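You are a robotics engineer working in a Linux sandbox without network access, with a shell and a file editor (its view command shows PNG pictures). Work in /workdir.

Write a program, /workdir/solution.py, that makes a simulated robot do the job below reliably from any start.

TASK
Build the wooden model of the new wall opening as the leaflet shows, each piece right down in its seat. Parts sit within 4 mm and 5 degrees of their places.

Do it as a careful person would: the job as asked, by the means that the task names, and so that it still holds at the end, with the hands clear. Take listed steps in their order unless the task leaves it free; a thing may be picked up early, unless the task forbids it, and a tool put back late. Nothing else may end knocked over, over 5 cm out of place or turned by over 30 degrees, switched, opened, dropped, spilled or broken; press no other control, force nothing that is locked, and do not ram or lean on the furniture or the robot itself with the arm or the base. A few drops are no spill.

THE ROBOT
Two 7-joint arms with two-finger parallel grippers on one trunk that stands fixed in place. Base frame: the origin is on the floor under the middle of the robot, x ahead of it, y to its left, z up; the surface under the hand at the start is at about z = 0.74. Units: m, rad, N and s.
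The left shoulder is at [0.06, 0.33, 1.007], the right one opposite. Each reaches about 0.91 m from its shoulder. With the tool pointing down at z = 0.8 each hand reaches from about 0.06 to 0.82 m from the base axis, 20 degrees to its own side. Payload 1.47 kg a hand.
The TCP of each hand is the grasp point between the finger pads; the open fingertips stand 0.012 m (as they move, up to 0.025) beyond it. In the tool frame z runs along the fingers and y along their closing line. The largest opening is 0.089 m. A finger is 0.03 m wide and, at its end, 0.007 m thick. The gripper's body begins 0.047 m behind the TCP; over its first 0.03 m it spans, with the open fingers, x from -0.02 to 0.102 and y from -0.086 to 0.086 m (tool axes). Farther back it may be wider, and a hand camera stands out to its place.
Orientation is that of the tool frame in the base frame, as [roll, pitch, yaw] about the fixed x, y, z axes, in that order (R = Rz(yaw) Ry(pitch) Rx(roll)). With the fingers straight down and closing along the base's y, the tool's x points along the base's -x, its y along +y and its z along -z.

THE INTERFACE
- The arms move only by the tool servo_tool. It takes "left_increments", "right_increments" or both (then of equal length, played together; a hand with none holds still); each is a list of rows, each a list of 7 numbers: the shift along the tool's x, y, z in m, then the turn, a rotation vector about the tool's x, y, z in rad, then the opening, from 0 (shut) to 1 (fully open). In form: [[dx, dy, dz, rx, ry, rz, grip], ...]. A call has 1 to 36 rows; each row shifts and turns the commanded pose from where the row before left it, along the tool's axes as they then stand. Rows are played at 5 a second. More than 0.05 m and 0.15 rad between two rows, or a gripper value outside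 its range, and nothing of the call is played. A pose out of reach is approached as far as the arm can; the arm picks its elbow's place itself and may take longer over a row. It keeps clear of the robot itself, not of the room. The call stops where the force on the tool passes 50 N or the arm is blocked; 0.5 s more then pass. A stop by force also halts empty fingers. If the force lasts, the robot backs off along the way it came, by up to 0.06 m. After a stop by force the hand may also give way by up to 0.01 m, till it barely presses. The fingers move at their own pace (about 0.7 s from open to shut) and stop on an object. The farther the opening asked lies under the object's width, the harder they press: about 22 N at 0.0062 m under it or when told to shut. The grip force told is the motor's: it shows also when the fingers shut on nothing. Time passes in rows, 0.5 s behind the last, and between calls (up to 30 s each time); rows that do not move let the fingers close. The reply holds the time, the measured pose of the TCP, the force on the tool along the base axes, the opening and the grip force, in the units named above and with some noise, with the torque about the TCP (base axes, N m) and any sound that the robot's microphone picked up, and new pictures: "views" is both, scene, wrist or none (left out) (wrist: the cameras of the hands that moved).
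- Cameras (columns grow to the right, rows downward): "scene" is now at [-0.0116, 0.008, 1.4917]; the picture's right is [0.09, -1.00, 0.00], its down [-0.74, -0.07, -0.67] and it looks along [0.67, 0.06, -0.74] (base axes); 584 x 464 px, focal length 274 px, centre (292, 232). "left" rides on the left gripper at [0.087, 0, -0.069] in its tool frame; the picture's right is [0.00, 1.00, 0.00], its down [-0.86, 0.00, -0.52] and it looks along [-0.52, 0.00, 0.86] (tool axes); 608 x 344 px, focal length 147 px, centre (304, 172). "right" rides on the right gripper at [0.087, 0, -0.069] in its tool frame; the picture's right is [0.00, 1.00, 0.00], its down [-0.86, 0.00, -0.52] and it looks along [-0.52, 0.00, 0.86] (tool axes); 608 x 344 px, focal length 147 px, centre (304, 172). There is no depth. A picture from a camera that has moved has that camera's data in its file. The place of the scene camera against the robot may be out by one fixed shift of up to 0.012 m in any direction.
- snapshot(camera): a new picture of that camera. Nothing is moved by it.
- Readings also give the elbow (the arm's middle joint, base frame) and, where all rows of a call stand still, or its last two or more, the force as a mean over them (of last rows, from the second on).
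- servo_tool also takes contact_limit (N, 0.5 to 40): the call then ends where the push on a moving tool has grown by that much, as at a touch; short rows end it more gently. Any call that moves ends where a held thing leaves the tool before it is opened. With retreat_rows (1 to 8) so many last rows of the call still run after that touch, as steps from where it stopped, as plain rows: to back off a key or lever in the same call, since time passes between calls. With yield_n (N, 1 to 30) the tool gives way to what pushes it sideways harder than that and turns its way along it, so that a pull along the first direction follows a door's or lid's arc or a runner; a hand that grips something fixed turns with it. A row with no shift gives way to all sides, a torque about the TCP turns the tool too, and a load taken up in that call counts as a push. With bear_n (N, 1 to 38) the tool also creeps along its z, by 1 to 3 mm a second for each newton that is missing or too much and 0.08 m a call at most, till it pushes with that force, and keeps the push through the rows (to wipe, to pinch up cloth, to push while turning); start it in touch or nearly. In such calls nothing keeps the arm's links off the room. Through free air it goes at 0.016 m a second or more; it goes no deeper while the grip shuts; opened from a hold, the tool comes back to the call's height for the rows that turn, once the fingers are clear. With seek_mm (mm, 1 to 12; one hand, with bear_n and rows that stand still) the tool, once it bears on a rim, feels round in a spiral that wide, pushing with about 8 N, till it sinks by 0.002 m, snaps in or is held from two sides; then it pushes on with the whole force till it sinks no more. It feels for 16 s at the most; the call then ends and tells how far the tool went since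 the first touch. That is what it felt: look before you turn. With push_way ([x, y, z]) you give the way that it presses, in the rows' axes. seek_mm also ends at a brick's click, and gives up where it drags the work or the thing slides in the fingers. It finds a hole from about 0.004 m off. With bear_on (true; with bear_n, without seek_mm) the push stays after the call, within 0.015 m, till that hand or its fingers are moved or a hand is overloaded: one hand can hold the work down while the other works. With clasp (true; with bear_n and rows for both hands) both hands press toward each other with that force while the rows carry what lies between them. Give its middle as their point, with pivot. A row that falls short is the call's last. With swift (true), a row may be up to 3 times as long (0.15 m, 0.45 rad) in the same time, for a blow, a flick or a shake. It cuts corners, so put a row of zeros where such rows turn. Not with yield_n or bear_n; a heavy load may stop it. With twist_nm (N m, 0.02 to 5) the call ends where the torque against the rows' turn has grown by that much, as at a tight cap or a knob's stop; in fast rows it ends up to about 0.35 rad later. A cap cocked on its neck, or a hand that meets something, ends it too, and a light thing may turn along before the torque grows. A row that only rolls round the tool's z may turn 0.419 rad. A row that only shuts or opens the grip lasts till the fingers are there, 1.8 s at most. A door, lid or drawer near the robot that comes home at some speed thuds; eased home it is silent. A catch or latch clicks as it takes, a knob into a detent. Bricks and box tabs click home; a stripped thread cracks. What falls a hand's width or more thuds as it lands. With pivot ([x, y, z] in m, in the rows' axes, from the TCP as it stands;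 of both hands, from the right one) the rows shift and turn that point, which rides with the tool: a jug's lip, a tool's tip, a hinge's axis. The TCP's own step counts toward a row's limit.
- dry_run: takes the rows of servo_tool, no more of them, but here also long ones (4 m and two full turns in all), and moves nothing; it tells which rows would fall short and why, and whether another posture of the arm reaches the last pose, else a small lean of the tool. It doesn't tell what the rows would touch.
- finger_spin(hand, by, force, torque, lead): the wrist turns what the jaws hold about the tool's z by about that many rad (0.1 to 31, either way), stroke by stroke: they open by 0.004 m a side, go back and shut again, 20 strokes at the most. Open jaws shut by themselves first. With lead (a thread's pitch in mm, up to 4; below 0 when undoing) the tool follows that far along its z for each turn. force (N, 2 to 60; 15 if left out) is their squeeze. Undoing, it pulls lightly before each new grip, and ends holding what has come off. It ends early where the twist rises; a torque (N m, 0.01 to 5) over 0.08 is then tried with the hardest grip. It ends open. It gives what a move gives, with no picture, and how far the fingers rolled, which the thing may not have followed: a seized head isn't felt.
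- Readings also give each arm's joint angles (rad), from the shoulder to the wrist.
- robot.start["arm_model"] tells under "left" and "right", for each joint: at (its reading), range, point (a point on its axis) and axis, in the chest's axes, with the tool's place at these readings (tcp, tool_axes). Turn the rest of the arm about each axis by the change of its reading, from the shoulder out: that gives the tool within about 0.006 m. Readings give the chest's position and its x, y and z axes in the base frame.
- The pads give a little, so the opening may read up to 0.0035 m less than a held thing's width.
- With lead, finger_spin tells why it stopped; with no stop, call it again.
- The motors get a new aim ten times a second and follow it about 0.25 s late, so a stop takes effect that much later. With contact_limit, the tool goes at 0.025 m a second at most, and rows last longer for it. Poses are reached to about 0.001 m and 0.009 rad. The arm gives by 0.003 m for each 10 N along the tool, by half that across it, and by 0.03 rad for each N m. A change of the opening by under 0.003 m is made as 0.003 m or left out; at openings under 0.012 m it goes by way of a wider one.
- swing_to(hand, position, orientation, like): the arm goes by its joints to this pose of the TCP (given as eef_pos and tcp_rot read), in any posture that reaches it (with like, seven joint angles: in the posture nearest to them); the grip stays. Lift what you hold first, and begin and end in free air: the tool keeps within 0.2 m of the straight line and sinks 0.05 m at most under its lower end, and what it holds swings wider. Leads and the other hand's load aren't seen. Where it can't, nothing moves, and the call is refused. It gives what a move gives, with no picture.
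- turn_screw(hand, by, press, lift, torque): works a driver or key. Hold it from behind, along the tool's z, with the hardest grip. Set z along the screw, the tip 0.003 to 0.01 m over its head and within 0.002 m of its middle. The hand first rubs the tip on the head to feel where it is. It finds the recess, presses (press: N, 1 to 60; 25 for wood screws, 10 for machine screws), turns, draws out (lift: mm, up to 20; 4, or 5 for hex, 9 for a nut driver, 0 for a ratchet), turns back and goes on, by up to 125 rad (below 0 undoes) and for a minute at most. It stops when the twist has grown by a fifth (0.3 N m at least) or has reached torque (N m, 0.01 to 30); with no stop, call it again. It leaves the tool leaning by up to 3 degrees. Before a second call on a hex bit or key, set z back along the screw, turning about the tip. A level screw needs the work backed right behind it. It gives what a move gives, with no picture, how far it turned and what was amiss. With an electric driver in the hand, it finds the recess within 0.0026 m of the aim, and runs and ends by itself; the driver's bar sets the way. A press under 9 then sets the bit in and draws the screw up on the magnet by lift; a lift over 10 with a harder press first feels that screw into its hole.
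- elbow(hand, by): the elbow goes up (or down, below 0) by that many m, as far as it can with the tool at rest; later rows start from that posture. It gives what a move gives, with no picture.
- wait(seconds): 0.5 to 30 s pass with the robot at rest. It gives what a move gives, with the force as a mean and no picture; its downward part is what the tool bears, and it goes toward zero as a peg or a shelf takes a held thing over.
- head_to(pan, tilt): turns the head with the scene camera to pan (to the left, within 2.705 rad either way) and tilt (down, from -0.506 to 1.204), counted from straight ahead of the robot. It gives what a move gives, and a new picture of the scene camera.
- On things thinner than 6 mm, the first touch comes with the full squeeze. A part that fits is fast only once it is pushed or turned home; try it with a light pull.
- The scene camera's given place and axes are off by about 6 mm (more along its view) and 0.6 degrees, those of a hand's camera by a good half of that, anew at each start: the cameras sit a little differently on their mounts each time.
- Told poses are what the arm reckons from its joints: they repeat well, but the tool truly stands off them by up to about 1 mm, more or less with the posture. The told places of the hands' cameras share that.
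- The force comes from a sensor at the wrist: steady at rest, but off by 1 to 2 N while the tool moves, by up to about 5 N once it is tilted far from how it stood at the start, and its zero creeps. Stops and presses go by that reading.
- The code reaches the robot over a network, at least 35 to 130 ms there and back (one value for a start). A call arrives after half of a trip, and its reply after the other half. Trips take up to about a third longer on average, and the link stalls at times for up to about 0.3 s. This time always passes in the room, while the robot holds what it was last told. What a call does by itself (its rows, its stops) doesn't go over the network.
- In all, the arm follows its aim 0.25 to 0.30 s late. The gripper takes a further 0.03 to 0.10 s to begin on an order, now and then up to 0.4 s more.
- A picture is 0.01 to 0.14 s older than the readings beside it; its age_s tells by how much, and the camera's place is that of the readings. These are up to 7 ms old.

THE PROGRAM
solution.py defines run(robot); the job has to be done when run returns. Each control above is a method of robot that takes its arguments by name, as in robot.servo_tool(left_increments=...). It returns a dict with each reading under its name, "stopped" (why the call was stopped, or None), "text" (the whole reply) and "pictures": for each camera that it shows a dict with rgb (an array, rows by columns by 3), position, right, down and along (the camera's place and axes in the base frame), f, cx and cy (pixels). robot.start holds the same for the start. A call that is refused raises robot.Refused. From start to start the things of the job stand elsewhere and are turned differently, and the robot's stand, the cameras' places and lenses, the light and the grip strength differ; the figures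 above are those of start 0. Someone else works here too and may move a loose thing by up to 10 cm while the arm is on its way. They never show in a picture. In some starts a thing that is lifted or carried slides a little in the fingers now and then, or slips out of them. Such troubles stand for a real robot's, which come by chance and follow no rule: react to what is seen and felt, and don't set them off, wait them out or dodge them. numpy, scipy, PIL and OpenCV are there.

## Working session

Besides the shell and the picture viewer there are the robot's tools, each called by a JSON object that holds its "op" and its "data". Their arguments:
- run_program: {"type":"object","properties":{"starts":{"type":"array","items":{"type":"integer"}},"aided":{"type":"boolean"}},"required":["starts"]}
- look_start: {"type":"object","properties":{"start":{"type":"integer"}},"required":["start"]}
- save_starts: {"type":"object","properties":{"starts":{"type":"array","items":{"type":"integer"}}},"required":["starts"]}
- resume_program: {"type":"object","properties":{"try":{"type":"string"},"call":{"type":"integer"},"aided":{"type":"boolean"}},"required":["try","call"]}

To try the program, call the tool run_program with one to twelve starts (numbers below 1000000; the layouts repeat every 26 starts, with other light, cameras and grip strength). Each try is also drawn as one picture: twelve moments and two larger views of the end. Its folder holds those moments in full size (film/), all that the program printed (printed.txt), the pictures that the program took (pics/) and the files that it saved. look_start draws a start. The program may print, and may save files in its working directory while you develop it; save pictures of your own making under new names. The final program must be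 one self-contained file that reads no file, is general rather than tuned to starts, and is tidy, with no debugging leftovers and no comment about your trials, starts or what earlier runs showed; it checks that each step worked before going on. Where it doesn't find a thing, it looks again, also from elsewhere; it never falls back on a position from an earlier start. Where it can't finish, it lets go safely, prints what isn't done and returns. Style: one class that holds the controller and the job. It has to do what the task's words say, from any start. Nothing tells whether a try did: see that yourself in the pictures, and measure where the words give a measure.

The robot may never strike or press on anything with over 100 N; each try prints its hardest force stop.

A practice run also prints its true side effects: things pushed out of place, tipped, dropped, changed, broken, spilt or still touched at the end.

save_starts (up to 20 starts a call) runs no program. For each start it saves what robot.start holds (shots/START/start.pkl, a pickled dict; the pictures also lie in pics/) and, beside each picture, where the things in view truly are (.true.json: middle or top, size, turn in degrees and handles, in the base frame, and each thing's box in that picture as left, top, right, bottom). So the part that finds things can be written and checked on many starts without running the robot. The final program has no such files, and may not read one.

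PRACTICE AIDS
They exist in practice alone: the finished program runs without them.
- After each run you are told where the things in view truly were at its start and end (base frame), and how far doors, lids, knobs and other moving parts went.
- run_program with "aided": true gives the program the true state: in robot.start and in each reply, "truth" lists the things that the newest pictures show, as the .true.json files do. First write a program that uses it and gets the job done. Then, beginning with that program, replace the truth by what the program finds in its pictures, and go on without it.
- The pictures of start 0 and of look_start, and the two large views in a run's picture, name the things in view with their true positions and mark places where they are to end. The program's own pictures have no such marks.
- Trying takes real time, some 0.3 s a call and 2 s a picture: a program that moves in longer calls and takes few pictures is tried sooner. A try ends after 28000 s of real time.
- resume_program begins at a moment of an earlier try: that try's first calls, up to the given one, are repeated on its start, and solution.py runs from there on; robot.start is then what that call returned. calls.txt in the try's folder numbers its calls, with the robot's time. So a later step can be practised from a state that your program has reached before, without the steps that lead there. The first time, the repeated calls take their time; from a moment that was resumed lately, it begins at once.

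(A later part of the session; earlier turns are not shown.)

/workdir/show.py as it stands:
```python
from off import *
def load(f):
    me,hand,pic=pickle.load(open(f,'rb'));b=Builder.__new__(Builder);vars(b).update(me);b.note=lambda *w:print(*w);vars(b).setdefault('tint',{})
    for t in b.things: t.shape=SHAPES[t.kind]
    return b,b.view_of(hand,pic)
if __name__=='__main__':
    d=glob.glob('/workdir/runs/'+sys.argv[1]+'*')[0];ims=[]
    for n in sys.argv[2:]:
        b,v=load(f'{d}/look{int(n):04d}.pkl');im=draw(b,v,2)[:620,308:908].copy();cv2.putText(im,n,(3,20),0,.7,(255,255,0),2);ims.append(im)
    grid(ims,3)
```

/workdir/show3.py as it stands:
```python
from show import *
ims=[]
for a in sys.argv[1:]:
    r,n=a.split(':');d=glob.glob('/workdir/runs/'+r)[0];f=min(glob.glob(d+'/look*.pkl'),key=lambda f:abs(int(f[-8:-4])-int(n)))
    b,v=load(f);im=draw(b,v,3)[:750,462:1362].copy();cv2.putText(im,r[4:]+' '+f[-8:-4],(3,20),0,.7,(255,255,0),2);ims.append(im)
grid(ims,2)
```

{"op": "run_program", "data": {"starts": [0,1,2,5,7,9,10,11,14,19], "aided": true}}

```text
start 0: the program ran to its end; ended at 735 s after 368 calls; force stops 0; side effects: none; picture: runs/017_start0/film.png
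truly, at the start (base frame, m): model floor and wall middle [0.637, -0.01, 0.859], turned -90.0 degrees; long model stud middle [0.729, -0.341, 0.849], turned -101.0 degrees; long model stud middle [0.742, -0.278, 0.849], turned -101.0 degrees; long model stud middle [0.674, -0.33, 0.849], turned -101.0 degrees; long model stud middle [0.687, -0.267, 0.849], turned -101.0 degrees; model jack stud middle [0.619, -0.319, 0.814], turned -101.0 degrees; model jack stud middle [0.632, -0.256, 0.814], turned -101.0 degrees; short model stud middle [0.564, -0.308, 0.771], turned -101.0 degrees; short model stud middle [0.577, -0.246, 0.771], turned -101.0 degrees; short model stud middle [0.522, -0.235, 0.771], turned -101.0 degrees; model header middle [0.696, 0.32, 0.754], turned -100.0 degrees; model top plate middle [0.482, -0.013, 0.756], turned -88.0 degrees; model joist middle [0.362, 0.039, 0.751], turned -15.0 degrees; model joist middle [0.403, 0.289, 0.751], turned 22.0 degrees; model joist middle [0.551, 0.508, 0.751], turned -136.0 degrees; model joist middle [0.509, 0.307, 0.751], turned -28.0 degrees
truly, at the end (base frame, m): model floor and wall middle [0.346, -0.002, 0.859], turned -91.0 degrees; long model stud middle [0.294, -0.09, 0.849], turned -91.0 degrees; long model stud middle [0.293, -0.146, 0.849], turned -91.0 degrees; long model stud middle [0.297, 0.086, 0.849], turned -91.0 degrees; long model stud middle [0.299, 0.144, 0.849], turned -91.0 degrees; model jack stud middle [0.295, -0.076, 0.814], turned -91.0 degrees; model jack stud middle [0.297, 0.074, 0.814], turned -91.0 degrees; model header middle [0.296, -0.002, 0.898], turned 89.0 degrees; model top plate middle [0.296, 0.0, 0.962], turned -91.0 degrees; model joist middle [0.35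, -0.029, 0.975], turned 88.0 degrees; model joist middle [0.347, -0.137, 0.975], turned -92.0 degrees; model joist middle [0.353, 0.133, 0.975], turned 88.0 degrees; model joist middle [0.35, 0.025, 0.975], turned -92.0 degrees; model joist middle [0.351, 0.079, 0.975], turned -91.0 degrees; model joist middle [0.348, -0.083, 0.975], turned -91.0 degrees; red breaker middle [0.532, -0.515, 0.774], turned -90.0 degrees
seat errors 1/0 1/0 0/1 0/1 0/0 ? ? ? 1/0 1/0 2/0 1/0 1/0 1/0 1/0 1/0 1/0
real 753 s, cpu 39, looks 77

start 1: the program ran to its end; ended at 697 s after 323 calls; force stops 0; side effects: none; picture: runs/017_start1/film.png
truly, at the start (base frame, m): model floor and wall middle [0.702, -0.066, 0.859], turned -88.0 degrees; long model stud middle [0.719, -0.364, 0.849], turned -91.0 degrees; long model stud middle [0.721, -0.3, 0.849], turned -91.0 degrees; long model stud middle [0.663, -0.363, 0.849], turned -91.0 degrees; long model stud middle [0.665, -0.299, 0.849], turned -91.0 degrees; model jack stud middle [0.607, -0.362, 0.814], turned -91.0 degrees; model jack stud middle [0.609, -0.298, 0.814], turned -91.0 degrees; short model stud middle [0.551, -0.361, 0.771], turned -91.0 degrees; short model stud middle [0.553, -0.297, 0.771], turned -91.0 degrees; short model stud middle [0.497, -0.296, 0.771], turned -91.0 degrees; model header middle [0.536, 0.458, 0.754], turned -144.0 degrees; model top plate middle [0.541, -0.065, 0.756], turned -104.0 degrees; model joist middle [0.421, 0.31, 0.751], turned -24.0 degrees; model joist middle [0.353, 0.068, 0.751], turned 78.0 degrees; model joist middle [0.594, 0.19, 0.751], turned -27.0 degrees; model joist middle [0.565, 0.3, 0.751], turned 69.0 degrees
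truly, at the end (base frame, m): model floor and wall middle [0.702, -0.066, 0.859], turned -88.0 degrees; long model stud middle [0.654, -0.156, 0.849], turned -89.0 degrees; long model stud middle [0.655, -0.212, 0.849], turned -88.0 degrees; long model stud middle [0.649, 0.02, 0.849], turned -88.0 degrees; long model stud middle [0.648, 0.077, 0.849], turned -88.0 degrees; model jack stud middle [0.65, 0.007, 0.814], turned -89.0 degrees; model jack stud middle [0.654, -0.143, 0.814], turned -88.0 degrees; short model stud middle [0.653, -0.116, 0.927], turned -88.0 degrees; model header middle [0.652, -0.067, 0.898], turned 92.0 degrees; model top plate middle [0.652, -0.067, 0.961], turned -89.0 degrees; model joist middle [0.708, -0.201, 0.975], turned 91.0 degrees; model joist middle [0.706, -0.093, 0.975], turned 92.0 degrees; model joist middle [0.703, 0.015, 0.975], turned -89.0 degrees; model joist middle [0.705, -0.039, 0.975], turned 91.0 degrees; model joist middle [0.707, -0.147, 0.975], turned 91.0 degrees; model joist middle [0.702, 0.069, 0.975], turned 91.0 degrees
seat errors 1/0 1/0 1/0 1/0 1/0 1/0 2/0 1/0 1/0 1/0 2/0 54/0 1/0 1/0 1/0 54/0 0/0
real 704 s, cpu 40, looks 74

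start 2: the program ran to its end; ended at 145 s after 50 calls; force stops 0; side effects: none; picture: runs/017_start2/film.png
truly, at the start (base frame, m): model floor and wall middle [0.658, -0.097, 0.859], turned -90.0 degrees; long model stud middle [0.74, -0.434, 0.849], turned -99.0 degrees; long model stud middle [0.75, -0.371, 0.849], turned -99.0 degrees; long model stud middle [0.685, -0.425, 0.849], turned -99.0 degrees; long model stud middle [0.695, -0.362, 0.849], turned -99.0 degrees; model jack stud middle [0.629, -0.416, 0.814], turned -99.0 degrees; model jack stud middle [0.639, -0.353, 0.814], turned -99.0 degrees; short model stud middle [0.574, -0.407, 0.771], turned -99.0 degrees; short model stud middle [0.584, -0.344, 0.771], turned -99.0 degrees; short model stud middle [0.529, -0.335, 0.771], turned -99.0 degrees; model header middle [0.649, 0.19, 0.754], turned -74.0 degrees; model top plate middle [0.405, -0.033, 0.756], turned -133.0 degrees; model joist middle [0.532, 0.171, 0.751], turned 18.0 degrees; model joist middle [0.414, 0.176, 0.751], turned -46.0 degrees; model joist middle [0.431, 0.28, 0.751], turned -102.0 degrees; model joist middle [0.434, 0.431, 0.751], turned -91.0 degrees
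truly, at the end (base frame, m): model floor and wall middle [0.599, -0.101, 0.859], turned -90.0 degrees; long model stud middle [0.74, -0.434, 0.849], turned -99.0 degrees; long model stud middle [0.75, -0.371, 0.849], turned -99.0 degrees; long model stud middle [0.685, -0.425, 0.849], turned -99.0 degrees; long model stud middle [0.695, -0.362, 0.849], turned -99.0 degrees; model jack stud middle [0.629, -0.416, 0.814], turned -99.0 degrees; model jack stud middle [0.639, -0.353, 0.814], turned -99.0 degrees; short model stud middle [0.574, -0.407, 0.771], turned -99.0 degrees; short model stud middle [0.584, -0.344, 0.771], turned -99.0 degrees; short model stud middle [0.529, -0.335, 0.771], turned -99.0 degrees; model header middle [0.649, 0.19, 0.754], turned -74.0 degrees; model top plate middle [0.272, -0.079, 0.756], turned -90.0 degrees; model joist middle [0.532, 0.171, 0.751], turned 18.0 degrees; model joist middle [0.414, 0.176, 0.751], turned -46.0 degrees; model joist middle [0.431, 0.28, 0.751], turned -102.0 degrees; model joist middle [0.434, 0.431, 0.751], turned -91.0 degrees
EXC Trouble('the right hand was stopped on its way: the arm fell short') File "solution.py", line 784, in travel
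seat errors 199/0 340/0 226/0 379/0 340/0 244/0 283/0 324/0 186/0 432/0 346/0 272/0 286/0 286/0 295/0 314/0 341/0
real 235 s, cpu 35, looks 13

start 5: the program ran to its end; ended at 1644 s after 901 calls; force stops 0; side effects: none; picture: runs/017_start5/film.png
truly, at the start (base frame, m): model floor and wall middle [0.637, -0.098, 0.859], turned -92.0 degrees; long model stud middle [0.766, -0.375, 0.849], turned -89.0 degrees; long model stud middle [0.765, -0.311, 0.849], turned -89.0 degrees; long model stud middle [0.71, -0.375, 0.849], turned -89.0 degrees; long model stud middle [0.709, -0.311, 0.849], turned -89.0 degrees; model jack stud middle [0.654, -0.376, 0.814], turned -89.0 degrees; model jack stud middle [0.653, -0.312, 0.814], turned -89.0 degrees; short model stud middle [0.598, -0.377, 0.771], turned -89.0 degrees; short model stud middle [0.597, -0.313, 0.771], turned -89.0 degrees; short model stud middle [0.541, -0.314, 0.771], turned -89.0 degrees; model header middle [0.693, 0.248, 0.754], turned 103.0 degrees; model top plate middle [0.439, -0.136, 0.756], turned -82.0 degrees; model joist middle [0.52, 0.137, 0.751], turned 78.0 degrees; model joist middle [0.566, 0.229, 0.751], turned -109.0 degrees; model joist middle [0.407, 0.338, 0.751], turned 24.0 degrees; model joist middle [0.585, 0.347, 0.751], turned -146.0 degrees
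truly, at the end (base frame, m): model floor and wall middle [0.385, -0.071, 0.859], turned -92.0 degrees; long model stud middle [0.34, 0.075, 0.849], turned -92.0 degrees; long model stud middle [0.33, -0.215, 0.849], turned -92.0 degrees; long model stud middle [0.338, 0.019, 0.849], turned -92.0 degrees; long model stud middle [0.332, -0.157, 0.849], turned -92.0 degrees; model jack stud middle [0.337, 0.006, 0.814], turned -92.0 degrees; model jack stud middle [0.332, -0.145, 0.814], turned -92.0 degrees; short model stud middle [0.336, -0.022, 0.927], turned -92.0 degrees; short model stud middle [0.333, -0.118, 0.927], turned -92.0 degrees; short model stud middle [0.335, -0.07, 0.927], turned -92.0 degrees; model header middle [0.335, -0.07, 0.898], turned 88.0 degrees; model top plate middle [0.334, -0.07, 0.961], turned -92.0 degrees; model joist middle [0.392, 0.01, 0.975], turned 89.0 degrees; model joist middle [0.383, -0.207, 0.975], turned 88.0 degrees; model joist middle [0.393, 0.063, 0.975], turned -91.0 degrees; model joist middle [0.386, -0.153, 0.975], turned 88.0 degrees
seat errors 1/0 1/0 1/0 1/0 2/0 1/0 2/0 1/0 1/0 2/0 1/0 2/0 2/0 54/0 55/0 2/0 2/0
real 1353 s, cpu 102, looks 315

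start 7: the program ran to its end; ended at 104 s after 30 calls; force stops 0; side effects: none; picture: runs/017_start7/film.png
truly, at the start (base frame, m): model floor and wall middle [0.773, -0.064, 0.859], turned 23.0 degrees; long model stud middle [0.752, -0.387, 0.849], turned -97.0 degrees; long model stud middle [0.759, -0.323, 0.849], turned -97.0 degrees; long model stud middle [0.696, -0.38, 0.849], turned -97.0 degrees; long model stud middle [0.704, -0.316, 0.849], turned -97.0 degrees; model jack stud middle [0.641, -0.373, 0.814], turned -97.0 degrees; model jack stud middle [0.648, -0.31, 0.814], turned -97.0 degrees; short model stud middle [0.585, -0.367, 0.771], turned -97.0 degrees; short model stud middle [0.593, -0.303, 0.771], turned -97.0 degrees; short model stud middle [0.537, -0.296, 0.771], turned -97.0 degrees; model header middle [0.702, 0.23, 0.754], turned -71.0 degrees; model top plate middle [0.52, -0.071, 0.756], turned -84.0 degrees; model joist middle [0.395, -0.168, 0.751], turned -130.0 degrees; model joist middle [0.571, 0.152, 0.751], turned -96.0 degrees; model joist middle [0.561, 0.258, 0.751], turned 136.0 degrees; model joist middle [0.632, 0.381, 0.751], turned -50.0 degrees
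truly, at the end (base frame, m): model floor and wall middle [0.773, -0.064, 0.859], turned 23.0 degrees; long model stud middle [0.752, -0.387, 0.849], turned -97.0 degrees; long model stud middle [0.759, -0.323, 0.849], turned -97.0 degrees; long model stud middle [0.696, -0.38, 0.849], turned -97.0 degrees; long model stud middle [0.704, -0.316, 0.849], turned -97.0 degrees; model jack stud middle [0.641, -0.373, 0.814], turned -97.0 degrees; model jack stud middle [0.648, -0.31, 0.814], turned -97.0 degrees; short model stud middle [0.585, -0.367, 0.771], turned -97.0 degrees; short model stud middle [0.593, -0.303, 0.771], turned -97.0 degrees; short model stud middle [0.537, -0.296, 0.771], turned -97.0 degrees; model header middle [0.702, 0.23, 0.754], turned -71.0 degrees; model top plate middle [0.448, -0.024, 0.753], turned -93.0 degrees; model joist middle [0.395, -0.168, 0.751], turned -130.0 degrees; model joist middle [0.571, 0.152, 0.751], turned -96.0 degrees; model joist middle [0.561, 0.258, 0.751], turned 136.0 degrees; model joist middle [0.632, 0.381, 0.751], turned -50.0 degrees
EXC Trouble('the right hand was stopped on its way: stopped in row 5 (right hand): the held thing left the tool; the commanded pose is now the measured one') File "solution.py", line 784, in travel
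seat errors 311/0 185/0 270/0 170/0 382/0 357/0 317/0 280/0 315/0 155/0 412/135 341/0 355/0 362/0 377/0 399/0 426/0
real 202 s, cpu 32, looks 9

start 9: the program ran to its end; ended at 741 s after 413 calls; force stops 0; side effects: fm joist0 is still touched; picture: runs/017_start9/film.png
truly, at the start (base frame, m): model floor and wall middle [0.614, -0.065, 0.859], turned -85.0 degrees; long model stud middle [0.73, -0.41, 0.849], turned -97.0 degrees; long model stud middle [0.737, -0.346, 0.849], turned -97.0 degrees; long model stud middle [0.674, -0.403, 0.849], turned -97.0 degrees; long model stud middle [0.682, -0.34, 0.849], turned -97.0 degrees; model jack stud middle [0.618, -0.396, 0.814], turned -97.0 degrees; model jack stud middle [0.626, -0.333, 0.814], turned -97.0 degrees; short model stud middle [0.563, -0.389, 0.771], turned -97.0 degrees; short model stud middle [0.571, -0.326, 0.771], turned -97.0 degrees; short model stud middle [0.515, -0.319, 0.771], turned -97.0 degrees; model header middle [0.696, 0.265, 0.754], turned -94.0 degrees; model top plate middle [0.361, -0.005, 0.756], turned -99.0 degrees; model joist middle [0.67, 0.152, 0.751], turned 91.0 degrees; model joist middle [0.529, 0.245, 0.751], turned -97.0 degrees; model joist middle [0.585, 0.293, 0.751], turned -79.0 degrees; model joist middle [0.458, 0.2, 0.751], turned 84.0 degrees
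truly, at the end (base frame, m): model floor and wall middle [0.421, -0.073, 0.859], turned -85.0 degrees; long model stud middle [0.38, -0.165, 0.849], turned -85.0 degrees; long model stud middle [0.385, -0.222, 0.849], turned -85.0 degrees; long model stud middle [0.363, 0.01, 0.849], turned -85.0 degrees; long model stud middle [0.358, 0.067, 0.849], turned -85.0 degrees; model jack stud middle [0.378, -0.152, 0.814], turned -85.0 degrees; model jack stud middle [0.365, -0.003, 0.814], turned -85.0 degrees; short model stud middle [0.376, -0.126, 0.927], turned -85.0 degrees; short model stud middle [0.372, -0.078, 0.927], turned -85.0 degrees; model header middle [0.372, -0.078, 0.898], turned -85.0 degrees; model top plate middle [0.372, -0.078, 0.961], turned -85.0 degrees; model joist middle [0.422, -0.099, 1.001], turned 95.0 degrees; model joist middle [0.389, -0.48, 0.751], turned 0.0 degrees; model joist middle [0.423, -0.046, 0.975], turned -85.0 degrees; model joist middle [0.418, 0.008, 0.975], turned -84.0 degrees; model joist middle [0.413, 0.062, 0.975], turned 96.0 degrees
EXC Trouble("the joist won't go into its seat") File "solution.py", line 1273, in insert
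seat errors 1/0 1/0 1/0 1/0 2/0 2/0 2/0 2/0 1/0 1/0 2/0 55/0 1/0 2/0 26/2 60/2 111/2
real 780 s, cpu 44, looks 79

start 10: the program ran to its end; ended at 931 s after 515 calls; force stops 0; side effects: none; picture: runs/017_start10/film.png
truly, at the start (base frame, m): model floor and wall middle [0.791, 0.029, 0.859], turned 85.0 degrees; long model stud middle [0.704, -0.293, 0.849], turned -87.0 degrees; long model stud middle [0.701, -0.229, 0.849], turned -87.0 degrees; long model stud middle [0.648, -0.295, 0.849], turned -87.0 degrees; long model stud middle [0.645, -0.232, 0.849], turned -87.0 degrees; model jack stud middle [0.592, -0.298, 0.814], turned -87.0 degrees; model jack stud middle [0.589, -0.234, 0.814], turned -87.0 degrees; short model stud middle [0.536, -0.3, 0.771], turned -87.0 degrees; short model stud middle [0.533, -0.236, 0.771], turned -87.0 degrees; short model stud middle [0.477, -0.239, 0.771], turned -87.0 degrees; model header middle [0.686, 0.363, 0.754], turned -96.0 degrees; model top plate middle [0.501, -0.142, 0.756], turned 179.0 degrees; model joist middle [0.529, 0.23, 0.751], turned -82.0 degrees; model joist middle [0.538, -0.04, 0.751], turned 165.0 degrees; model joist middle [0.396, 0.514, 0.751], turned -154.0 degrees; model joist middle [0.552, 0.357, 0.751], turned -16.0 degrees
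truly, at the end (base frame, m): model floor and wall middle [0.396, 0.0, 0.859], turned 83.0 degrees; long model stud middle [0.457, 0.081, 0.849], turned -97.0 degrees; long model stud middle [0.463, 0.138, 0.849], turned -97.0 degrees; long model stud middle [0.428, -0.15, 0.849], turned -97.0 degrees; model jack stud middle [0.436, -0.08, 0.814], turned 83.0 degrees; model jack stud middle [0.454, 0.069, 0.814], turned 83.0 degrees; short model stud middle [0.446, -0.008, 0.927], turned -97.0 degrees; model header middle [0.446, -0.008, 0.898], turned 83.0 degrees; model top plate middle [0.446, -0.005, 0.962], turned 83.0 degrees; model joist middle [0.376, -0.133, 0.975], turned -97.0 degrees; model joist middle [0.382, -0.079, 0.975], turned -97.0 degrees; model joist middle [0.396, 0.514, 0.751], turned -154.0 degrees; model joist middle [0.552, 0.357, 0.751], turned -16.0 degrees; model joist middle [0.432, -0.482, 0.751], turned -180.0 degrees; model joist middle [0.48, 0.397, 0.751], turned 151.0 degrees; blue breaker middle [0.532, -0.522, 0.774], turned -90.0 degrees
EXC Trouble('the left hand was stopped on its way: stopped in row 11 (left hand): the held thing left the tool; the commanded pose is now the measured one') File "solution.py", line 784, in travel
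seat errors 1/0 1/0 1/0 57/0 2/0 50/0 2/0 46/0 0/0 1/0 1/0 1/0 1/0 53/0 107/0 161/0 215/0
real 897 s, cpu 64, looks 168

start 11: the program ran to its end; ended at 800 s after 410 calls; force stops 0; side effects: fm joist4 is still touched; picture: runs/017_start11/film.png
truly, at the start (base frame, m): model floor and wall middle [0.739, -0.084, 0.859], turned -92.0 degrees; long model stud middle [0.772, -0.381, 0.849], turned -76.0 degrees; long model stud middle [0.756, -0.319, 0.849], turned -76.0 degrees; long model stud middle [0.718, -0.395, 0.849], turned -76.0 degrees; long model stud middle [0.702, -0.333, 0.849], turned -76.0 degrees; model jack stud middle [0.664, -0.409, 0.814], turned -76.0 degrees; model jack stud middle [0.648, -0.347, 0.814], turned -76.0 degrees; short model stud middle [0.609, -0.422, 0.771], turned -76.0 degrees; short model stud middle [0.594, -0.36, 0.771], turned -76.0 degrees; short model stud middle [0.539, -0.374, 0.771], turned -76.0 degrees; model header middle [0.664, 0.202, 0.754], turned -85.0 degrees; model top plate middle [0.444, -0.208, 0.756], turned 79.0 degrees; model joist middle [0.463, 0.039, 0.751], turned -79.0 degrees; model joist middle [0.523, 0.126, 0.751], turned 114.0 degrees; model joist middle [0.607, -0.108, 0.751], turned 19.0 degrees; model joist middle [0.555, 0.292, 0.751], turned -94.0 degrees
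truly, at the end (base frame, m): model floor and wall middle [0.739, -0.084, 0.859], turned -92.0 degrees; long model stud middle [0.695, 0.063, 0.849], turned -92.0 degrees; long model stud middle [0.693, 0.006, 0.849], turned -92.0 degrees; long model stud middle [0.683, -0.226, 0.849], turned -92.0 degrees; long model stud middle [0.686, -0.17, 0.849], turned -92.0 degrees; model jack stud middle [0.686, -0.156, 0.814], turned -93.0 degrees; model jack stud middle [0.692, -0.006, 0.814], turned -92.0 degrees; short model stud middle [0.691, -0.034, 0.927], turned -93.0 degrees; short model stud middle [0.69, -0.082, 0.927], turned -93.0 degrees; model header middle [0.69, -0.082, 0.898], turned -92.0 degrees; model top plate middle [0.689, -0.081, 0.961], turned -93.0 degrees; model joist middle [0.749, 0.051, 0.975], turned -92.0 degrees; model joist middle [0.745, -0.056, 0.975], turned 88.0 degrees; model joist middle [0.746, -0.003, 0.975], turned 87.0 degrees; model joist middle [0.742, -0.111, 0.975], turned -93.0 degrees; model joist middle [0.739, -0.219, 1.004], turned 88.0 degrees
EXC Trouble("the joist won't go into its seat") File "solution.py", line 1273, in insert
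seat errors 1/0 0/0 1/0 1/0 2/0 47/0 2/0 1/0 1/0 1/0 1/0 1/0 1/0 1/0 1/0 53/0 29/6
real 837 s, cpu 45, looks 83

start 14: the program ran to its end; ended at 634 s after 317 calls; force stops 0; side effects: fm joist5 is still touched; picture: runs/017_start14/film.png
truly, at the start (base frame, m): model floor and wall middle [0.709, -0.079, 0.859], turned -85.0 degrees; long model stud middle [0.644, -0.376, 0.849], turned -91.0 degrees; long model stud middle [0.645, -0.312, 0.849], turned -91.0 degrees; long model stud middle [0.588, -0.375, 0.849], turned -91.0 degrees; long model stud middle [0.589, -0.311, 0.849], turned -91.0 degrees; model jack stud middle [0.532, -0.374, 0.814], turned -91.0 degrees; model jack stud middle [0.533, -0.31, 0.814], turned -91.0 degrees; short model stud middle [0.476, -0.373, 0.771], turned -91.0 degrees; short model stud middle [0.477, -0.309, 0.771], turned -91.0 degrees; short model stud middle [0.421, -0.307, 0.771], turned -91.0 degrees; model header middle [0.665, 0.247, 0.754], turned -89.0 degrees; model top plate middle [0.422, -0.078, 0.756], turned 57.0 degrees; model joist middle [0.373, 0.143, 0.751], turned 42.0 degrees; model joist middle [0.546, 0.154, 0.751], turned -94.0 degrees; model joist middle [0.57, 0.281, 0.751], turned -105.0 degrees; model joist middle [0.563, 0.472, 0.751], turned 82.0 degrees
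truly, at the end (base frame, m): model floor and wall middle [0.677, -0.072, 0.859], turned -86.0 degrees; long model stud middle [0.62, 0.012, 0.849], turned -86.0 degrees; long model stud middle [0.633, -0.164, 0.849], turned -86.0 degrees; long model stud middle [0.616, 0.069, 0.849], turned -86.0 degrees; long model stud middle [0.637, -0.22, 0.849], turned -86.0 degrees; model jack stud middle [0.632, -0.151, 0.814], turned -86.0 degrees; model jack stud middle [0.621, -0.001, 0.814], turned -86.0 degrees; short model stud middle [0.624, -0.03, 0.927], turned -86.0 degrees; short model stud middle [0.627, -0.078, 0.927], turned -86.0 degrees; short model stud middle [0.631, -0.125, 0.927], turned -86.0 degrees; model header middle [0.627, -0.077, 0.898], turned 94.0 degrees; model top plate middle [0.627, -0.076, 0.961], turned -86.0 degrees; model joist middle [0.373, 0.143, 0.751], turned 42.0 degrees; model joist middle [0.675, 0.009, 0.975], turned -86.0 degrees; model joist middle [0.671, 0.063, 0.975], turned -85.0 degrees; model joist middle [0.563, 0.472, 0.751], turned 82.0 degrees
EXC Trouble("the joist won't go into its seat") File "solution.py", line 1273, in insert
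seat errors 1/0 1/0 1/0 1/0 2/0 2/0 3/0 3/0 0/0 1/0 1/0 1/0 1/0 54/0 108/0 162/0 216/0
real 687 s, cpu 40, looks 65

start 19: the program ran to its end; ended at 951 s after 534 calls; force stops 0; side effects: fm joist5 is still touched; picture: runs/017_start19/film.png
truly, at the start (base frame, m): model floor and wall middle [0.752, -0.024, 0.859], turned -96.0 degrees; long model stud middle [0.72, -0.337, 0.849], turned -86.0 degrees; long model stud middle [0.716, -0.273, 0.849], turned -86.0 degrees; long model stud middle [0.664, -0.341, 0.849], turned -86.0 degrees; long model stud middle [0.66, -0.277, 0.849], turned -86.0 degrees; model jack stud middle [0.609, -0.345, 0.814], turned -86.0 degrees; model jack stud middle [0.604, -0.281, 0.814], turned -86.0 degrees; short model stud middle [0.553, -0.348, 0.771], turned -86.0 degrees; short model stud middle [0.548, -0.285, 0.771], turned -86.0 degrees; short model stud middle [0.492, -0.289, 0.771], turned -86.0 degrees; model header middle [0.776, 0.353, 0.754], turned -103.0 degrees; model top plate middle [0.592, -0.044, 0.756], turned -84.0 degrees; model joist middle [0.624, 0.222, 0.751], turned -109.0 degrees; model joist middle [0.416, 0.025, 0.751], turned -163.0 degrees; model joist middle [0.562, 0.494, 0.751], turned -151.0 degrees; model joist middle [0.581, 0.283, 0.751], turned -83.0 degrees
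truly, at the end (base frame, m): model floor and wall middle [0.666, -0.015, 0.859], turned -99.0 degrees; long model stud middle [0.595, -0.151, 0.849], turned -98.0 degrees; long model stud middle [0.603, -0.094, 0.849], turned -99.0 degrees; long model stud middle [0.638, 0.136, 0.849], turned -99.0 degrees; long model stud middle [0.63, 0.081, 0.849], turned -99.0 degrees; model jack stud middle [0.605, -0.082, 0.814], turned -98.0 degrees; model jack stud middle [0.628, 0.067, 0.814], turned -98.0 degrees; short model stud middle [0.624, 0.04, 0.927], turned -99.0 degrees; model header middle [0.617, -0.007, 0.898], turned 81.0 degrees; model top plate middle [0.616, -0.008, 0.961], turned -99.0 degrees; model joist middle [0.69, 0.118, 0.975], turned -98.0 degrees; model joist middle [0.666, -0.042, 0.975], turned 82.0 degrees; model joist middle [0.657, -0.095, 0.975], turned -98.0 degrees; model joist middle [0.674, 0.011, 0.975], turned -98.0 degrees; model joist middle [0.682, 0.065, 0.975], turned -98.0 degrees; model joist middle [0.654, -0.15, 1.003], turned -99.0 degrees
EXC Trouble("the joist won't go into its seat") File "solution.py", line 1273, in insert
seat errors 1/0 1/0 1/0 2/1 1/0 96/0 48/0 1/0 0/0 1/0 1/0 1/0 1/0 1/0 1/0 2/0 28/5
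real 951 s, cpu 58, looks 142
```

```bash
cd /workdir
for s in 9 11 14 19; do echo "== $s"; grep -n "take joist" runs/017_start$s/log.txt | tail -1 | cut -d: -f1 | xargs -I{} tail -n +{} runs/017_start$s/log.txt | grep -v -E "route|steer|STOP|^ *File|^   +[a-z]|Traceback" | head -30 | cut -c1-150; done
```

```text
== 9
 354  667.5 take joist left 0.09 0.20 0.00 [0.   0.   0.03]
 358  673.8 confirm joist 0.71 [-0.702 -0.424] 11
 360  677.9 shut 9.90 [-0.3  0.1 -0.2]
 363  684.3    truth joist 16 held [-0.2 -0.1  0.6] tilt 1 dyaw -0.2
 363  684.3 scan 0.47 0.70 -12
 363  684.3 grip 0.46 [  0.1 -12.1   0.3] [-1. -0.  1.]
 363  684.3 confirm base 0.95 [ 0.006 -0.074] 1
 363  684.3 refine plate 0.82 [0.2 0.2 0.3] [ 5. -0.  1.]
 367  689.3 down 13.30 [-0.2  0.   0.1] stopped in row 8 (left hand): the force on the tool changed by as much as was asked; the commanded pose now li
 370  692.1    truth joist 16 held [-12.1  -1.7  -0.1] tilt 0 dyaw -0.3
 370  692.1 scan 0.46 0.64 10
 370  692.1 grip 0.71 [0.6 0.2 0.2] [-1. -1.  3.]
 370  692.1 confirm base 0.96 [0.041 0.072] 0
 370  692.1 refine plate 0.93 [0.  0.4 0.2] [ 3. -1.  2.]
 373  696.1 down 13.10 [-0.2 -0.2  0.5] stopped in row 8 (left hand): the force on the tool changed by as much as was asked; the commanded pose now li
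 376  698.9    truth joist 16 held [-12.2  -1.9  -0.2] tilt 0 dyaw -0.4
 376  698.9 scan 0.50 0.78 11
 376  698.9 grip 0.72 [0.1 1.  0.3] [ 1. -0.  1.]
 376  698.9 confirm base 0.96 [-0.109  0.043] 0
 376  698.9 refine plate 0.89 [0.2 0.4 0.2] [ 2. -1.  3.]
 379  702.8 down 13.40 [0.  0.4 0.2] stopped in row 8 (left hand): the force on the tool changed by as much as was asked; the commanded pose now lies 
 382  705.6    truth joist 16 held [-10.8  -2.   -0.9] tilt 1 dyaw -0.5
 382  705.6 scan 0.60 0.77 12
 382  705.6 grip 0.76 [0.1 0.1 0.3] [-1. -0.  1.]
 382  705.6 confirm base 0.97 [0.056 0.031] 0
 382  705.6 refine plate 0.85 [0.2 0.2 0.4] [ 5. -0.  3.]
 385  709.7 down 13.20 [-0.2  0.3  0.7] stopped in row 8 (left hand): the force on the tool changed by as much as was asked; the commanded pose now li
 388  712.4    truth joist 16 held [-11.   -2.   -1.4] tilt 1 dyaw -0.2
 388  712.4 scan 0.53 0.72 12
 388  712.4 grip 0.69 [-0.3  0.5  0.3] [-1.  1. -1.]
== 11
 355  709.8 take joist right 0.05 0.30 0.00 [0.    0.    0.031]
 360  724.3 confirm joist 0.67 [-1.106  1.57 ] 7
 362  728.1 shut 9.90 [0.5 0.6 0.2]
 365  738.2 scan 0.74 0.80 -2
 365  738.2 grip 0.76 [ 0.   0.2 -0.1] [ 1. -0. -1.]
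 365  738.2 confirm base 0.96 [-0.078  0.104] -1
 365  738.2 refine plate 0.57 [-0.1 -0.9 -0.3] [-0. -2. -1.]
 368  742.6 down 10.50 [0.3 0.3 0. ] stopped in row 10 (right hand): the force on the tool changed by as much as was asked; the commanded pose now lie
 371  745.5    truth joist 21 held [-1.6 -0.1  1.2] tilt 3 dyaw 0.4
 371  745.5 scan 0.61 0.74 -1
 371  745.5 grip 0.75 [-0.2 -0.6 -0.1] [-2.  0. -1.]
 371  745.5 confirm base 0.97 [ 0.086 -0.141] 0
 371  745.5 refine plate 0.70 [ 0.7 -0.5  0.1] [ 2. -2. -1.]
 373  749.1 down 9.20 [0.2 0.4 0.2] stopped in row 10 (right hand): the force on the tool changed by as much as was asked; the commanded pose now lies
 376  752.2    truth joist 21 held [-0.4 -1.1  1.5] tilt 4 dyaw -0.3
 376  752.2 scan 0.65 0.79 -2
 376  752.2 grip 0.71 [-0.1 -0.3 -0.1] [-2.  0. -2.]
 376  752.2 confirm base 0.94 [-0.198  0.217] 1
 376  752.2 refine plate 0.66 [-0.5 -0.8  0. ] [ 3. -4. -1.]
 378  756.5 down 4.40 [0.5 0.4 1.4] stopped in row 13 (right hand): the force on the tool changed by as much as was asked; the commanded pose now lies
 381  759.7    truth joist 21 held [-1.  -1.   2.3] tilt 5 dyaw -0.0
 381  759.7 scan 0.80 0.80 0
 381  759.7 grip 0.73 [ 0.1  0.  -0. ] [-2. -0. -2.]
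 381  759.7 confirm base 0.96 [0.198 0.022] -1
 381  759.7 refine plate 0.63 [ 0.1 -0.7  0. ] [ 3. -2. -2.]
 383  764.0 down 3.30 [-0.2  0.5  1.6] stopped in row 13 (right hand): the force on the tool changed by as much as was asked; the commanded pose now l
 386  767.2    truth joist 21 held [-0.5 -0.7  1.9] tilt 6 dyaw 0.7
 386  767.2 scan 0.67 0.71 -1
 386  767.2 grip 0.77 [-0.3 -0.  -0. ] [-1.  1. -0.]
 386  767.2 confirm base 0.96 [0.037 0.14 ] -1
== 14
 267  554.8 take joist right 0.13 0.30 0.00 [0.    0.    0.031]
 271  562.5    truth short 4  [ 0.8 -3.1 -0.5] tilt 0 dyaw -0.2
 271  562.5 confirm joist 0.72 [-0.801  1.671] 4
 273  566.6 shut 10.00 [ 0.2 -0.7  0.4]
 276  574.3    truth short 4  [ 0.8 -3.1 -0.5] tilt 0 dyaw -0.2
 276  574.3 scan 0.61 0.64 -2
 276  574.3 grip 0.63 [-0.3  0.9  0.2] [5. 1. 0.]
 276  574.3 confirm base 0.97 [-0.217 -0.486] 1
 276  574.3 refine plate 0.83 [-0.1  0.6  0.4] [ 7. -0. -0.]
 278  578.1 down 8.40 [ 0.1 -0.6  0. ] stopped in row 11 (right hand): the force on the tool changed by as much as was asked; the commanded pose now l
 281  581.1    truth short 8  [ 1.5 -2.4 -0.5] tilt 0 dyaw -0.2
 281  581.1 scan 0.70 0.72 -2
 281  581.1 grip 0.60 [-0.2  0.1  0.1] [-2.  1.  1.]
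 281  581.1 confirm base 0.96 [0.031 0.164] -2
 281  581.1 refine plate 0.84 [0.3 0.6 0.3] [2. 0. 2.]
 283  585.2 down 5.20 [ 0.  -0.6  0.8] stopped in row 12 (right hand): the force on the tool changed by as much as was asked; the commanded pose now l
 286  588.4    truth short 8  [ 1.4 -2.7 -0.5] tilt 0 dyaw -0.1
 286  588.4    truth short 4  [ 0.9 -2.8 -0.5] tilt 0 dyaw -0.1
 286  588.4 scan 0.65 0.70 -2
 286  588.4 grip 0.61 [-0.1 -0.2  0.1] [-3.  0.  1.]
 286  588.4 confirm base 0.97 [-0.027  0.042] 1
 286  588.4 refine plate 0.84 [0.2 0.3 0.1] [1. 0. 1.]
 288  592.6 down 5.40 [ 0.  -0.3  0.8] stopped in row 12 (right hand): the force on the tool changed by as much as was asked; the commanded pose now l
 291  595.8    truth short 8  [ 1.5 -2.7 -0.5] tilt 0 dyaw -0.2
 291  595.8    truth short 4  [ 1.  -2.8 -0.5] tilt 0 dyaw -0.2
 291  595.8    truth short 3  [ 1.5 -2.9 -0.4] tilt 0 dyaw -0.2
 291  595.8    truth header 15  [ 1.  -2.8  0. ] tilt 0 dyaw -0.2
 291  595.8 scan 0.54 0.66 -20
 291  595.8 grip 0.55 [-0.1 -0.2  0.1] [-3.  0.  1.]
 291  595.8 confirm base 0.94 [0.049 0.001] -1
== 19
 477  869.7 take joist left 2.25 0.50 0.00 [0.    0.016 0.032]
 479  872.9 confirm joist 0.62 [ 0.776 -0.236] 2
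 482  877.8 shut 10.10 [-0.4 -0.1 -0.8]
 485  886.7 scan 0.54 0.67 -2
 485  886.7 grip 0.72 [-0.1 -1.6  0.6] [-10.   0.  -0.]
 485  886.7 confirm base 0.94 [-0.556  0.093] 0
 485  886.7 refine plate 0.59 [ 1.7 -0.5 -0. ] [-1.  1. -0.]
 489  891.8 down 11.70 [-0.4  0.1 -0.8] stopped in row 9 (left hand): the force on the tool changed by as much as was asked; the commanded pose now li
 492  894.6 scan 0.48 0.67 -4
 492  894.6 grip 0.62 [-0.   0.5 -0.1] [ 3. -0.  0.]
 492  894.6 confirm base 0.94 [0.111 0.142] 0
 492  894.6 refine plate 0.58 [ 1.4 -0.7  0.1] [ 1.  1. -1.]
 494  898.0 down 10.70 [-0.4  0.3 -1.3] stopped in row 9 (left hand): the force on the tool changed by as much as was asked; the commanded pose now li
 497  901.0 scan 0.46 0.64 3
 497  901.0 grip 0.69 [-0.1  1.6 -0.4] [10.  0.  1.]
 497  901.0 confirm base 0.94 [ 0.021 -0.28 ] 1
 497  901.0 refine plate 0.56 [ 1.1 -0.6  0.1] [1. 0. 0.]
 500  905.8 down 8.50 [-0.4  0.3 -1. ] stopped in row 11 (left hand): the force on the tool changed by as much as was asked; the commanded pose now li
 503  908.8 scan 0.51 0.71 -4
 503  908.8 grip 0.67 [ 0.3  0.9 -0.2] [ 6. -0.  1.]
 503  908.8 confirm base 0.95 [0.109 0.425] -1
 503  908.8 refine plate 0.63 [ 1.2 -0.5  0.2] [ 0. -0. -0.]
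 505  912.9 down 4.50 [-0.7  0.1 -0.2] stopped in row 13 (left hand): the force on the tool changed by as much as was asked; the commanded pose now li
 508  916.0 scan 0.53 0.67 20
 508  916.0 grip 0.69 [-0.1  0.7 -0.1] [ 5.  0. -1.]
 508  916.0 confirm base 0.95 [-0.103 -0.339] 1
 508  916.0 refine plate 0.54 [ 0.5 -0.5 -0.2] [-1.  1.  1.]
 511  921.0 down 3.40 [0.1 2.5 0.2] stopped in row 13 (left hand): the force on the tool changed by as much as was asked; the commanded pose now lies 
 514  924.2 scan 0.67 0.68 -5
 514  924.2 grip 0.74 [ 0.1 -0.   0.1] [ 1. -0.  4.]
```

```bash
cd /workdir && export OMP_NUM_THREADS=1 OPENBLAS_NUM_THREADS=1 && python show3.py 017_start11:365 017_start14:276 017_start19:485 017_start9:363
```

```text
(no output)
```

View /workdir/v/a.png

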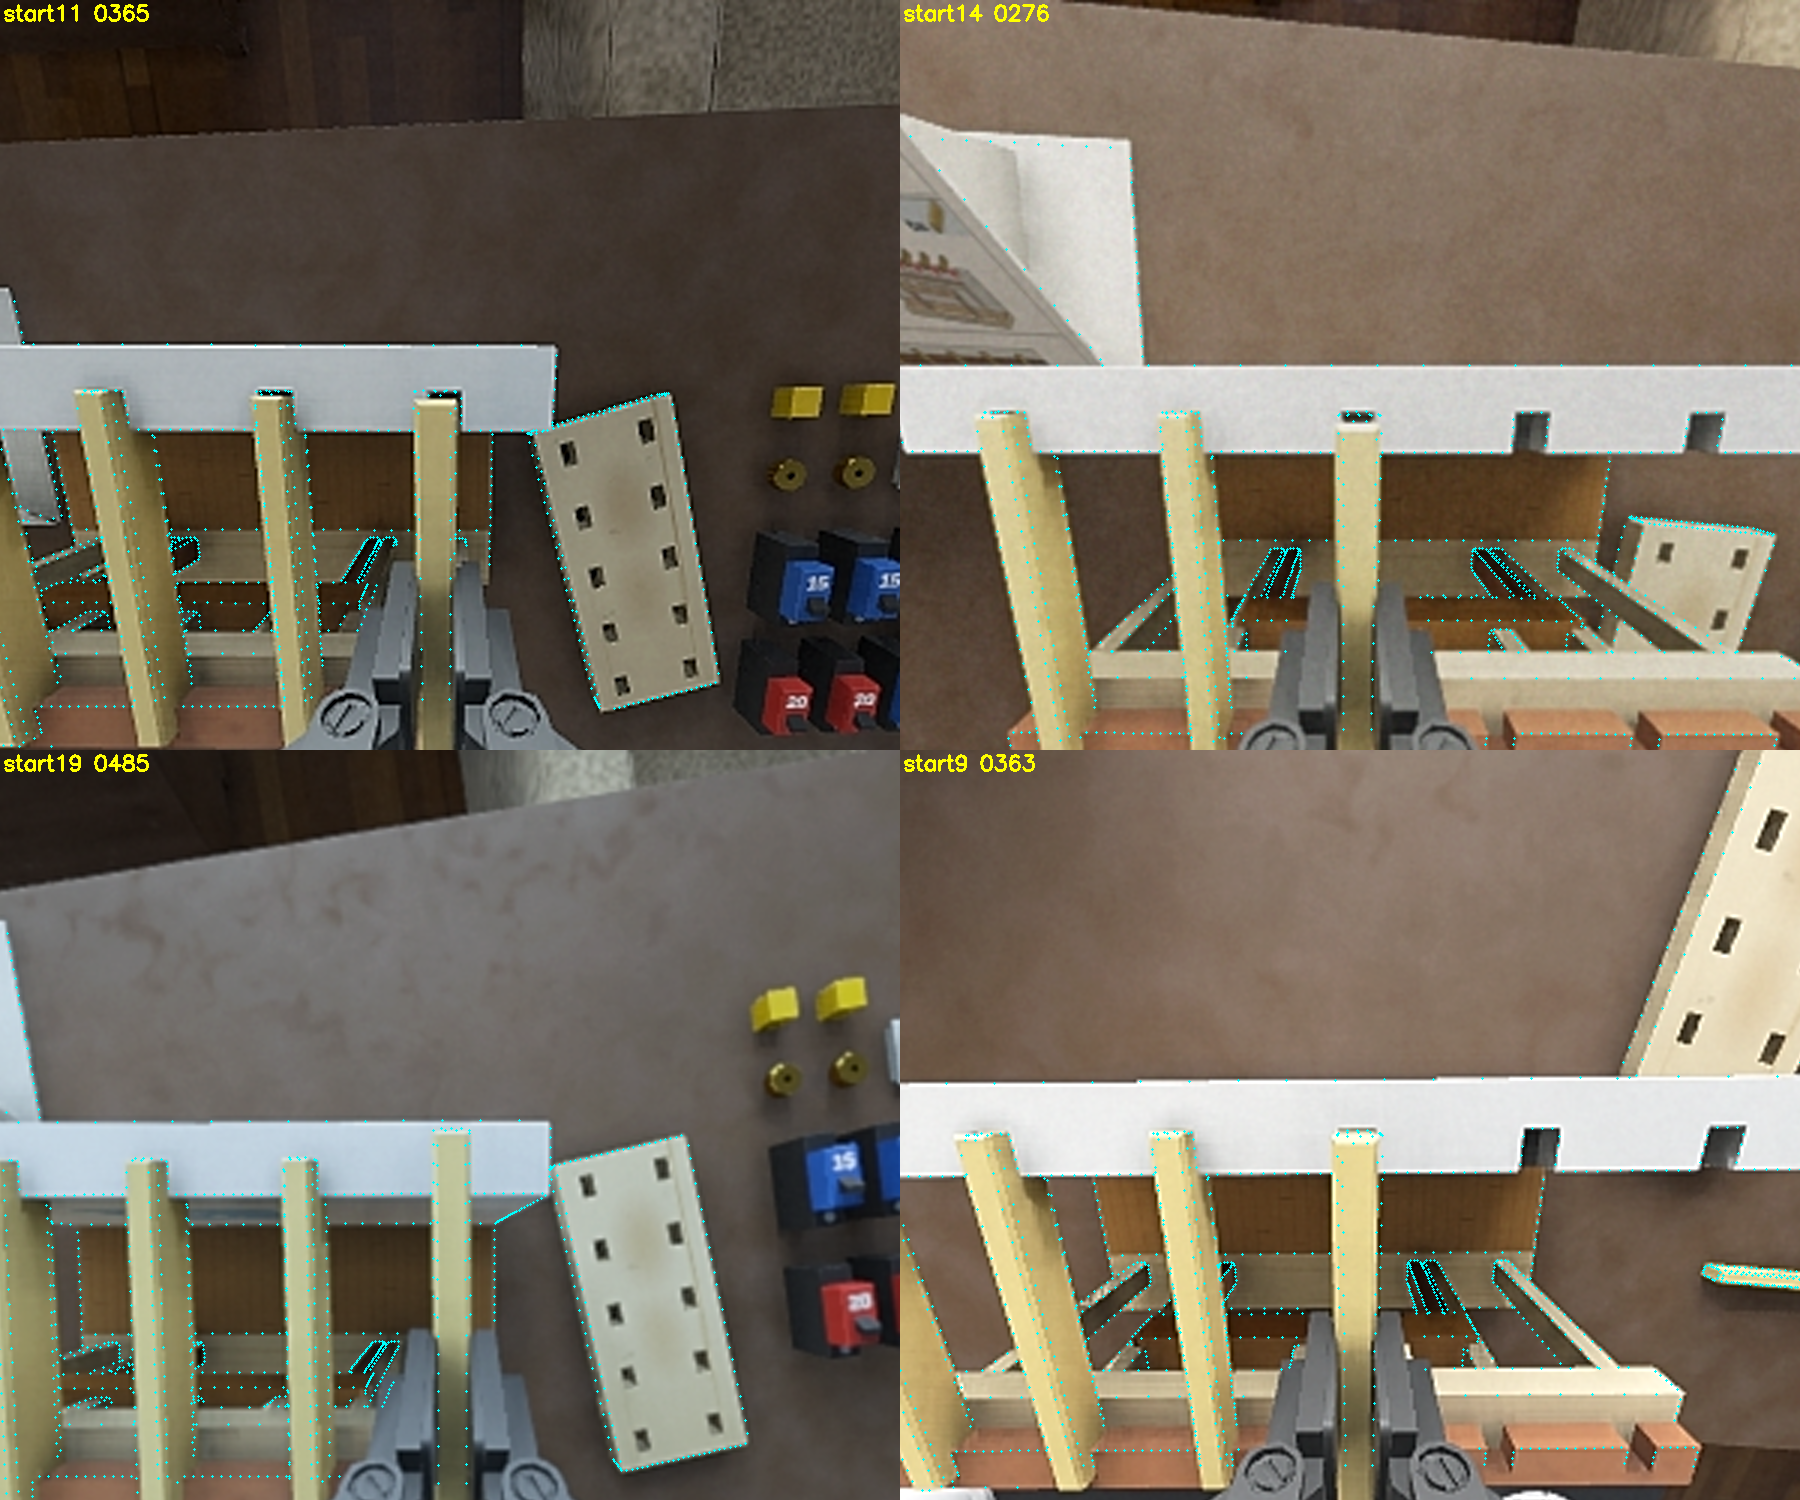

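```bash
cd /workdir && export OMP_NUM_THREADS=1 OPENBLAS_NUM_THREADS=1 && for s in 0 1 5 9 10 11 14 19; do echo "== $s: $(awk '/take joist/{f=1} f&&/take joist/{printf " |%s%.1f ", substr($5,1,1), $7} f&&/ down /{printf "%.0f ",$4}' runs/017_start$s/log.txt)"; done; echo; awk '/take joist/{f=1} f' runs/017_start11/log.txt | grep -E "refine|grip|take" | cut -c12-90 | head -42 | paste - - | column -t -s$'\t'
```

```text
== 0:  |l0.2 0 -0 -1 -0 -0 -0 -1 -1 -1 0 0 -1  |l0.2 0  |l0.2 12 1  |l0.2 12 0  |l0.2  |l0.2  |l0.2 0  |l0.2 1  |l0.7  |l0.7  |l0.7 1 
== 1:  |l0.2  |l0.2 0 0 0 0 0 -0 -1 -0 -1 -0 0 0  |l0.3  |l0.3  |l0.3  |l0.3 0  |r0.5 0  |r0.4 0  |r0.3 1  |r0.3 1  |l0.2 0  |r0.2 0 
== 5:  |r0.2 1  |l0.8 0 -0 0 0 0 0 -1 -1 -1 34 -0 -0 -0  |l0.2  |l0.2  |l0.2  |l0.2  |l0.2  |l0.2  |l0.2  |l0.2  |l0.2  |l0.2  |l0.2  |l0.2  |l0.2  |l0.2  |l0.2  |l0.2  |l0.2  |l0.2  |l0.2  |l0.2  |l0.2  |l0.2  |l0.2  |l0.2  |l0.2  |l0.2  |l0.2  |l0.2  |l0.2  |l0.2  |l0.2  |l0.2  |l0.2  |l0.2  |l0.2  |l0.2  |l0.2  |l0.2  |l0.2  |l0.2  |l0.2  |l0.2  |l0.2  |l0.2  |l0.2  |l0.2  |l0.2  |l0.2  |l0.2  |l0.2  |l0.2  |l0.2  |l0.2  |l0.2  |l0.2  |l0.2  |l0.2  |l0.2  |l0.2  |l0.2  |l0.2  |l0.2  |l0.2  |l0.2  |l0.2  |l0.2  |l0.2  |l0.2  |l0.2  |l0.2  |l0.2  |l0.2  |l0.2  |l0.2  |l0.2  |l0.2  |l0.2  |l0.2  |l0.2  |l0.2  |l0.2  |l0.2  |l0.2  |l0.2  |l0.2  |l0.2  |l0.2  |l0.2  |l0.2  |l0.2  |l0.2  |l0.2  |l0.2  |l0.2  |l0.2  |l0.2  |l0.2  |l0.2  |l0.2  |l0.2  |l0.2  |l0.2  |l0.2 0  |l0.2  |l0.2  |l0.2 -0  |l0.2 13 1  |r0.2 1  |l0.2  |l0.2  |l0.2  |l0.2  |l0.2 0  |l0.1  |l0.1  |l0.1  |l0.1  |l0.1  |l0.1  |l0.1  |l0.1  |l0.1  |l0.1  |l0.1  |l0.1  |l0.1  |l0.1 0 
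== 9:  |r0.5 -0 -0 -0 34 34 33 0 34 34 34 33 34 34 33 -0 0 -1 -1 -1 -0 -1 1  |l0.2 0  |l0.2 0  |l0.2  |l0.2 -0  |l0.2 13 13 13 13 16 14 14 12 
== 10:  |l0.1 1  |r0.2 -0 0 32 0 -0 -0 0 -1 -1 -1 0 -1 0  |l0.2 0  |l0.1  |l0.1  |l0.1  |l0.1  |l0.1  |l0.1  |l0.1  |l0.1  |l0.1  |l0.1  |l0.1  |l0.1  |l0.1  |l0.1  |l0.1  |l0.1  |l0.1  |l0.1  |l0.1  |l0.1  |l0.1  |l0.1  |l0.1  |l0.1  |l0.1  |l0.1  |l0.1  |l0.1  |l0.1  |l0.1  |l0.1  |l0.1  |l0.1  |l0.1  |l0.1  |l0.1  |l0.1  |l0.1  |l0.1  |l0.1  |l0.1  |l0.1  |l0.1  |l0.1  |l0.1  |l0.1  |l0.1  |l0.1  |l0.1  |l0.1  |l0.1  |l0.1  |l0.1  |l0.1 0  |l0.2 
== 11:  |l0.2 0  |l0.2  |l0.2 0 1 1 -0 -0 0 -1 -1 -2 0 -0 0  |l0.5 11 -0  |l0.6 -0  |r0.5 0  |l0.7 -0  |r0.3 12 13 1  |l0.2 -1  |r0.3 10 9 4 3 6 4 4 3 
== 14:  |l0.2 0  |l0.1 0 -0 0 -0 0 -0 -1 -1 -0 -0 -0 1  |l0.3 -0  |r0.4 0  |r0.3 8 5 5 5 6 6 6 6 
== 19:  |l0.2  |l0.2  |l0.2  |l0.2 -0  |l0.3  |l0.3  |l0.3  |l0.3  |l0.3  |l0.3 -0  |l0.3  |l0.3  |l0.3  |l0.3  |l0.3  |l0.3  |l0.3  |l0.3  |l0.3  |l0.3  |l0.3  |l0.3  |l0.3  |l0.3  |l0.3  |l0.3  |l0.3 -0  |r0.3 0  |l0.5  |l0.5 14 13 13 11 12 11 2  |l0.5  |l0.5  |l0.5  |l0.5  |l0.5  |l0.5  |l0.5 12 11 8 4 3 3 8 5 
bash: column: command not found
```

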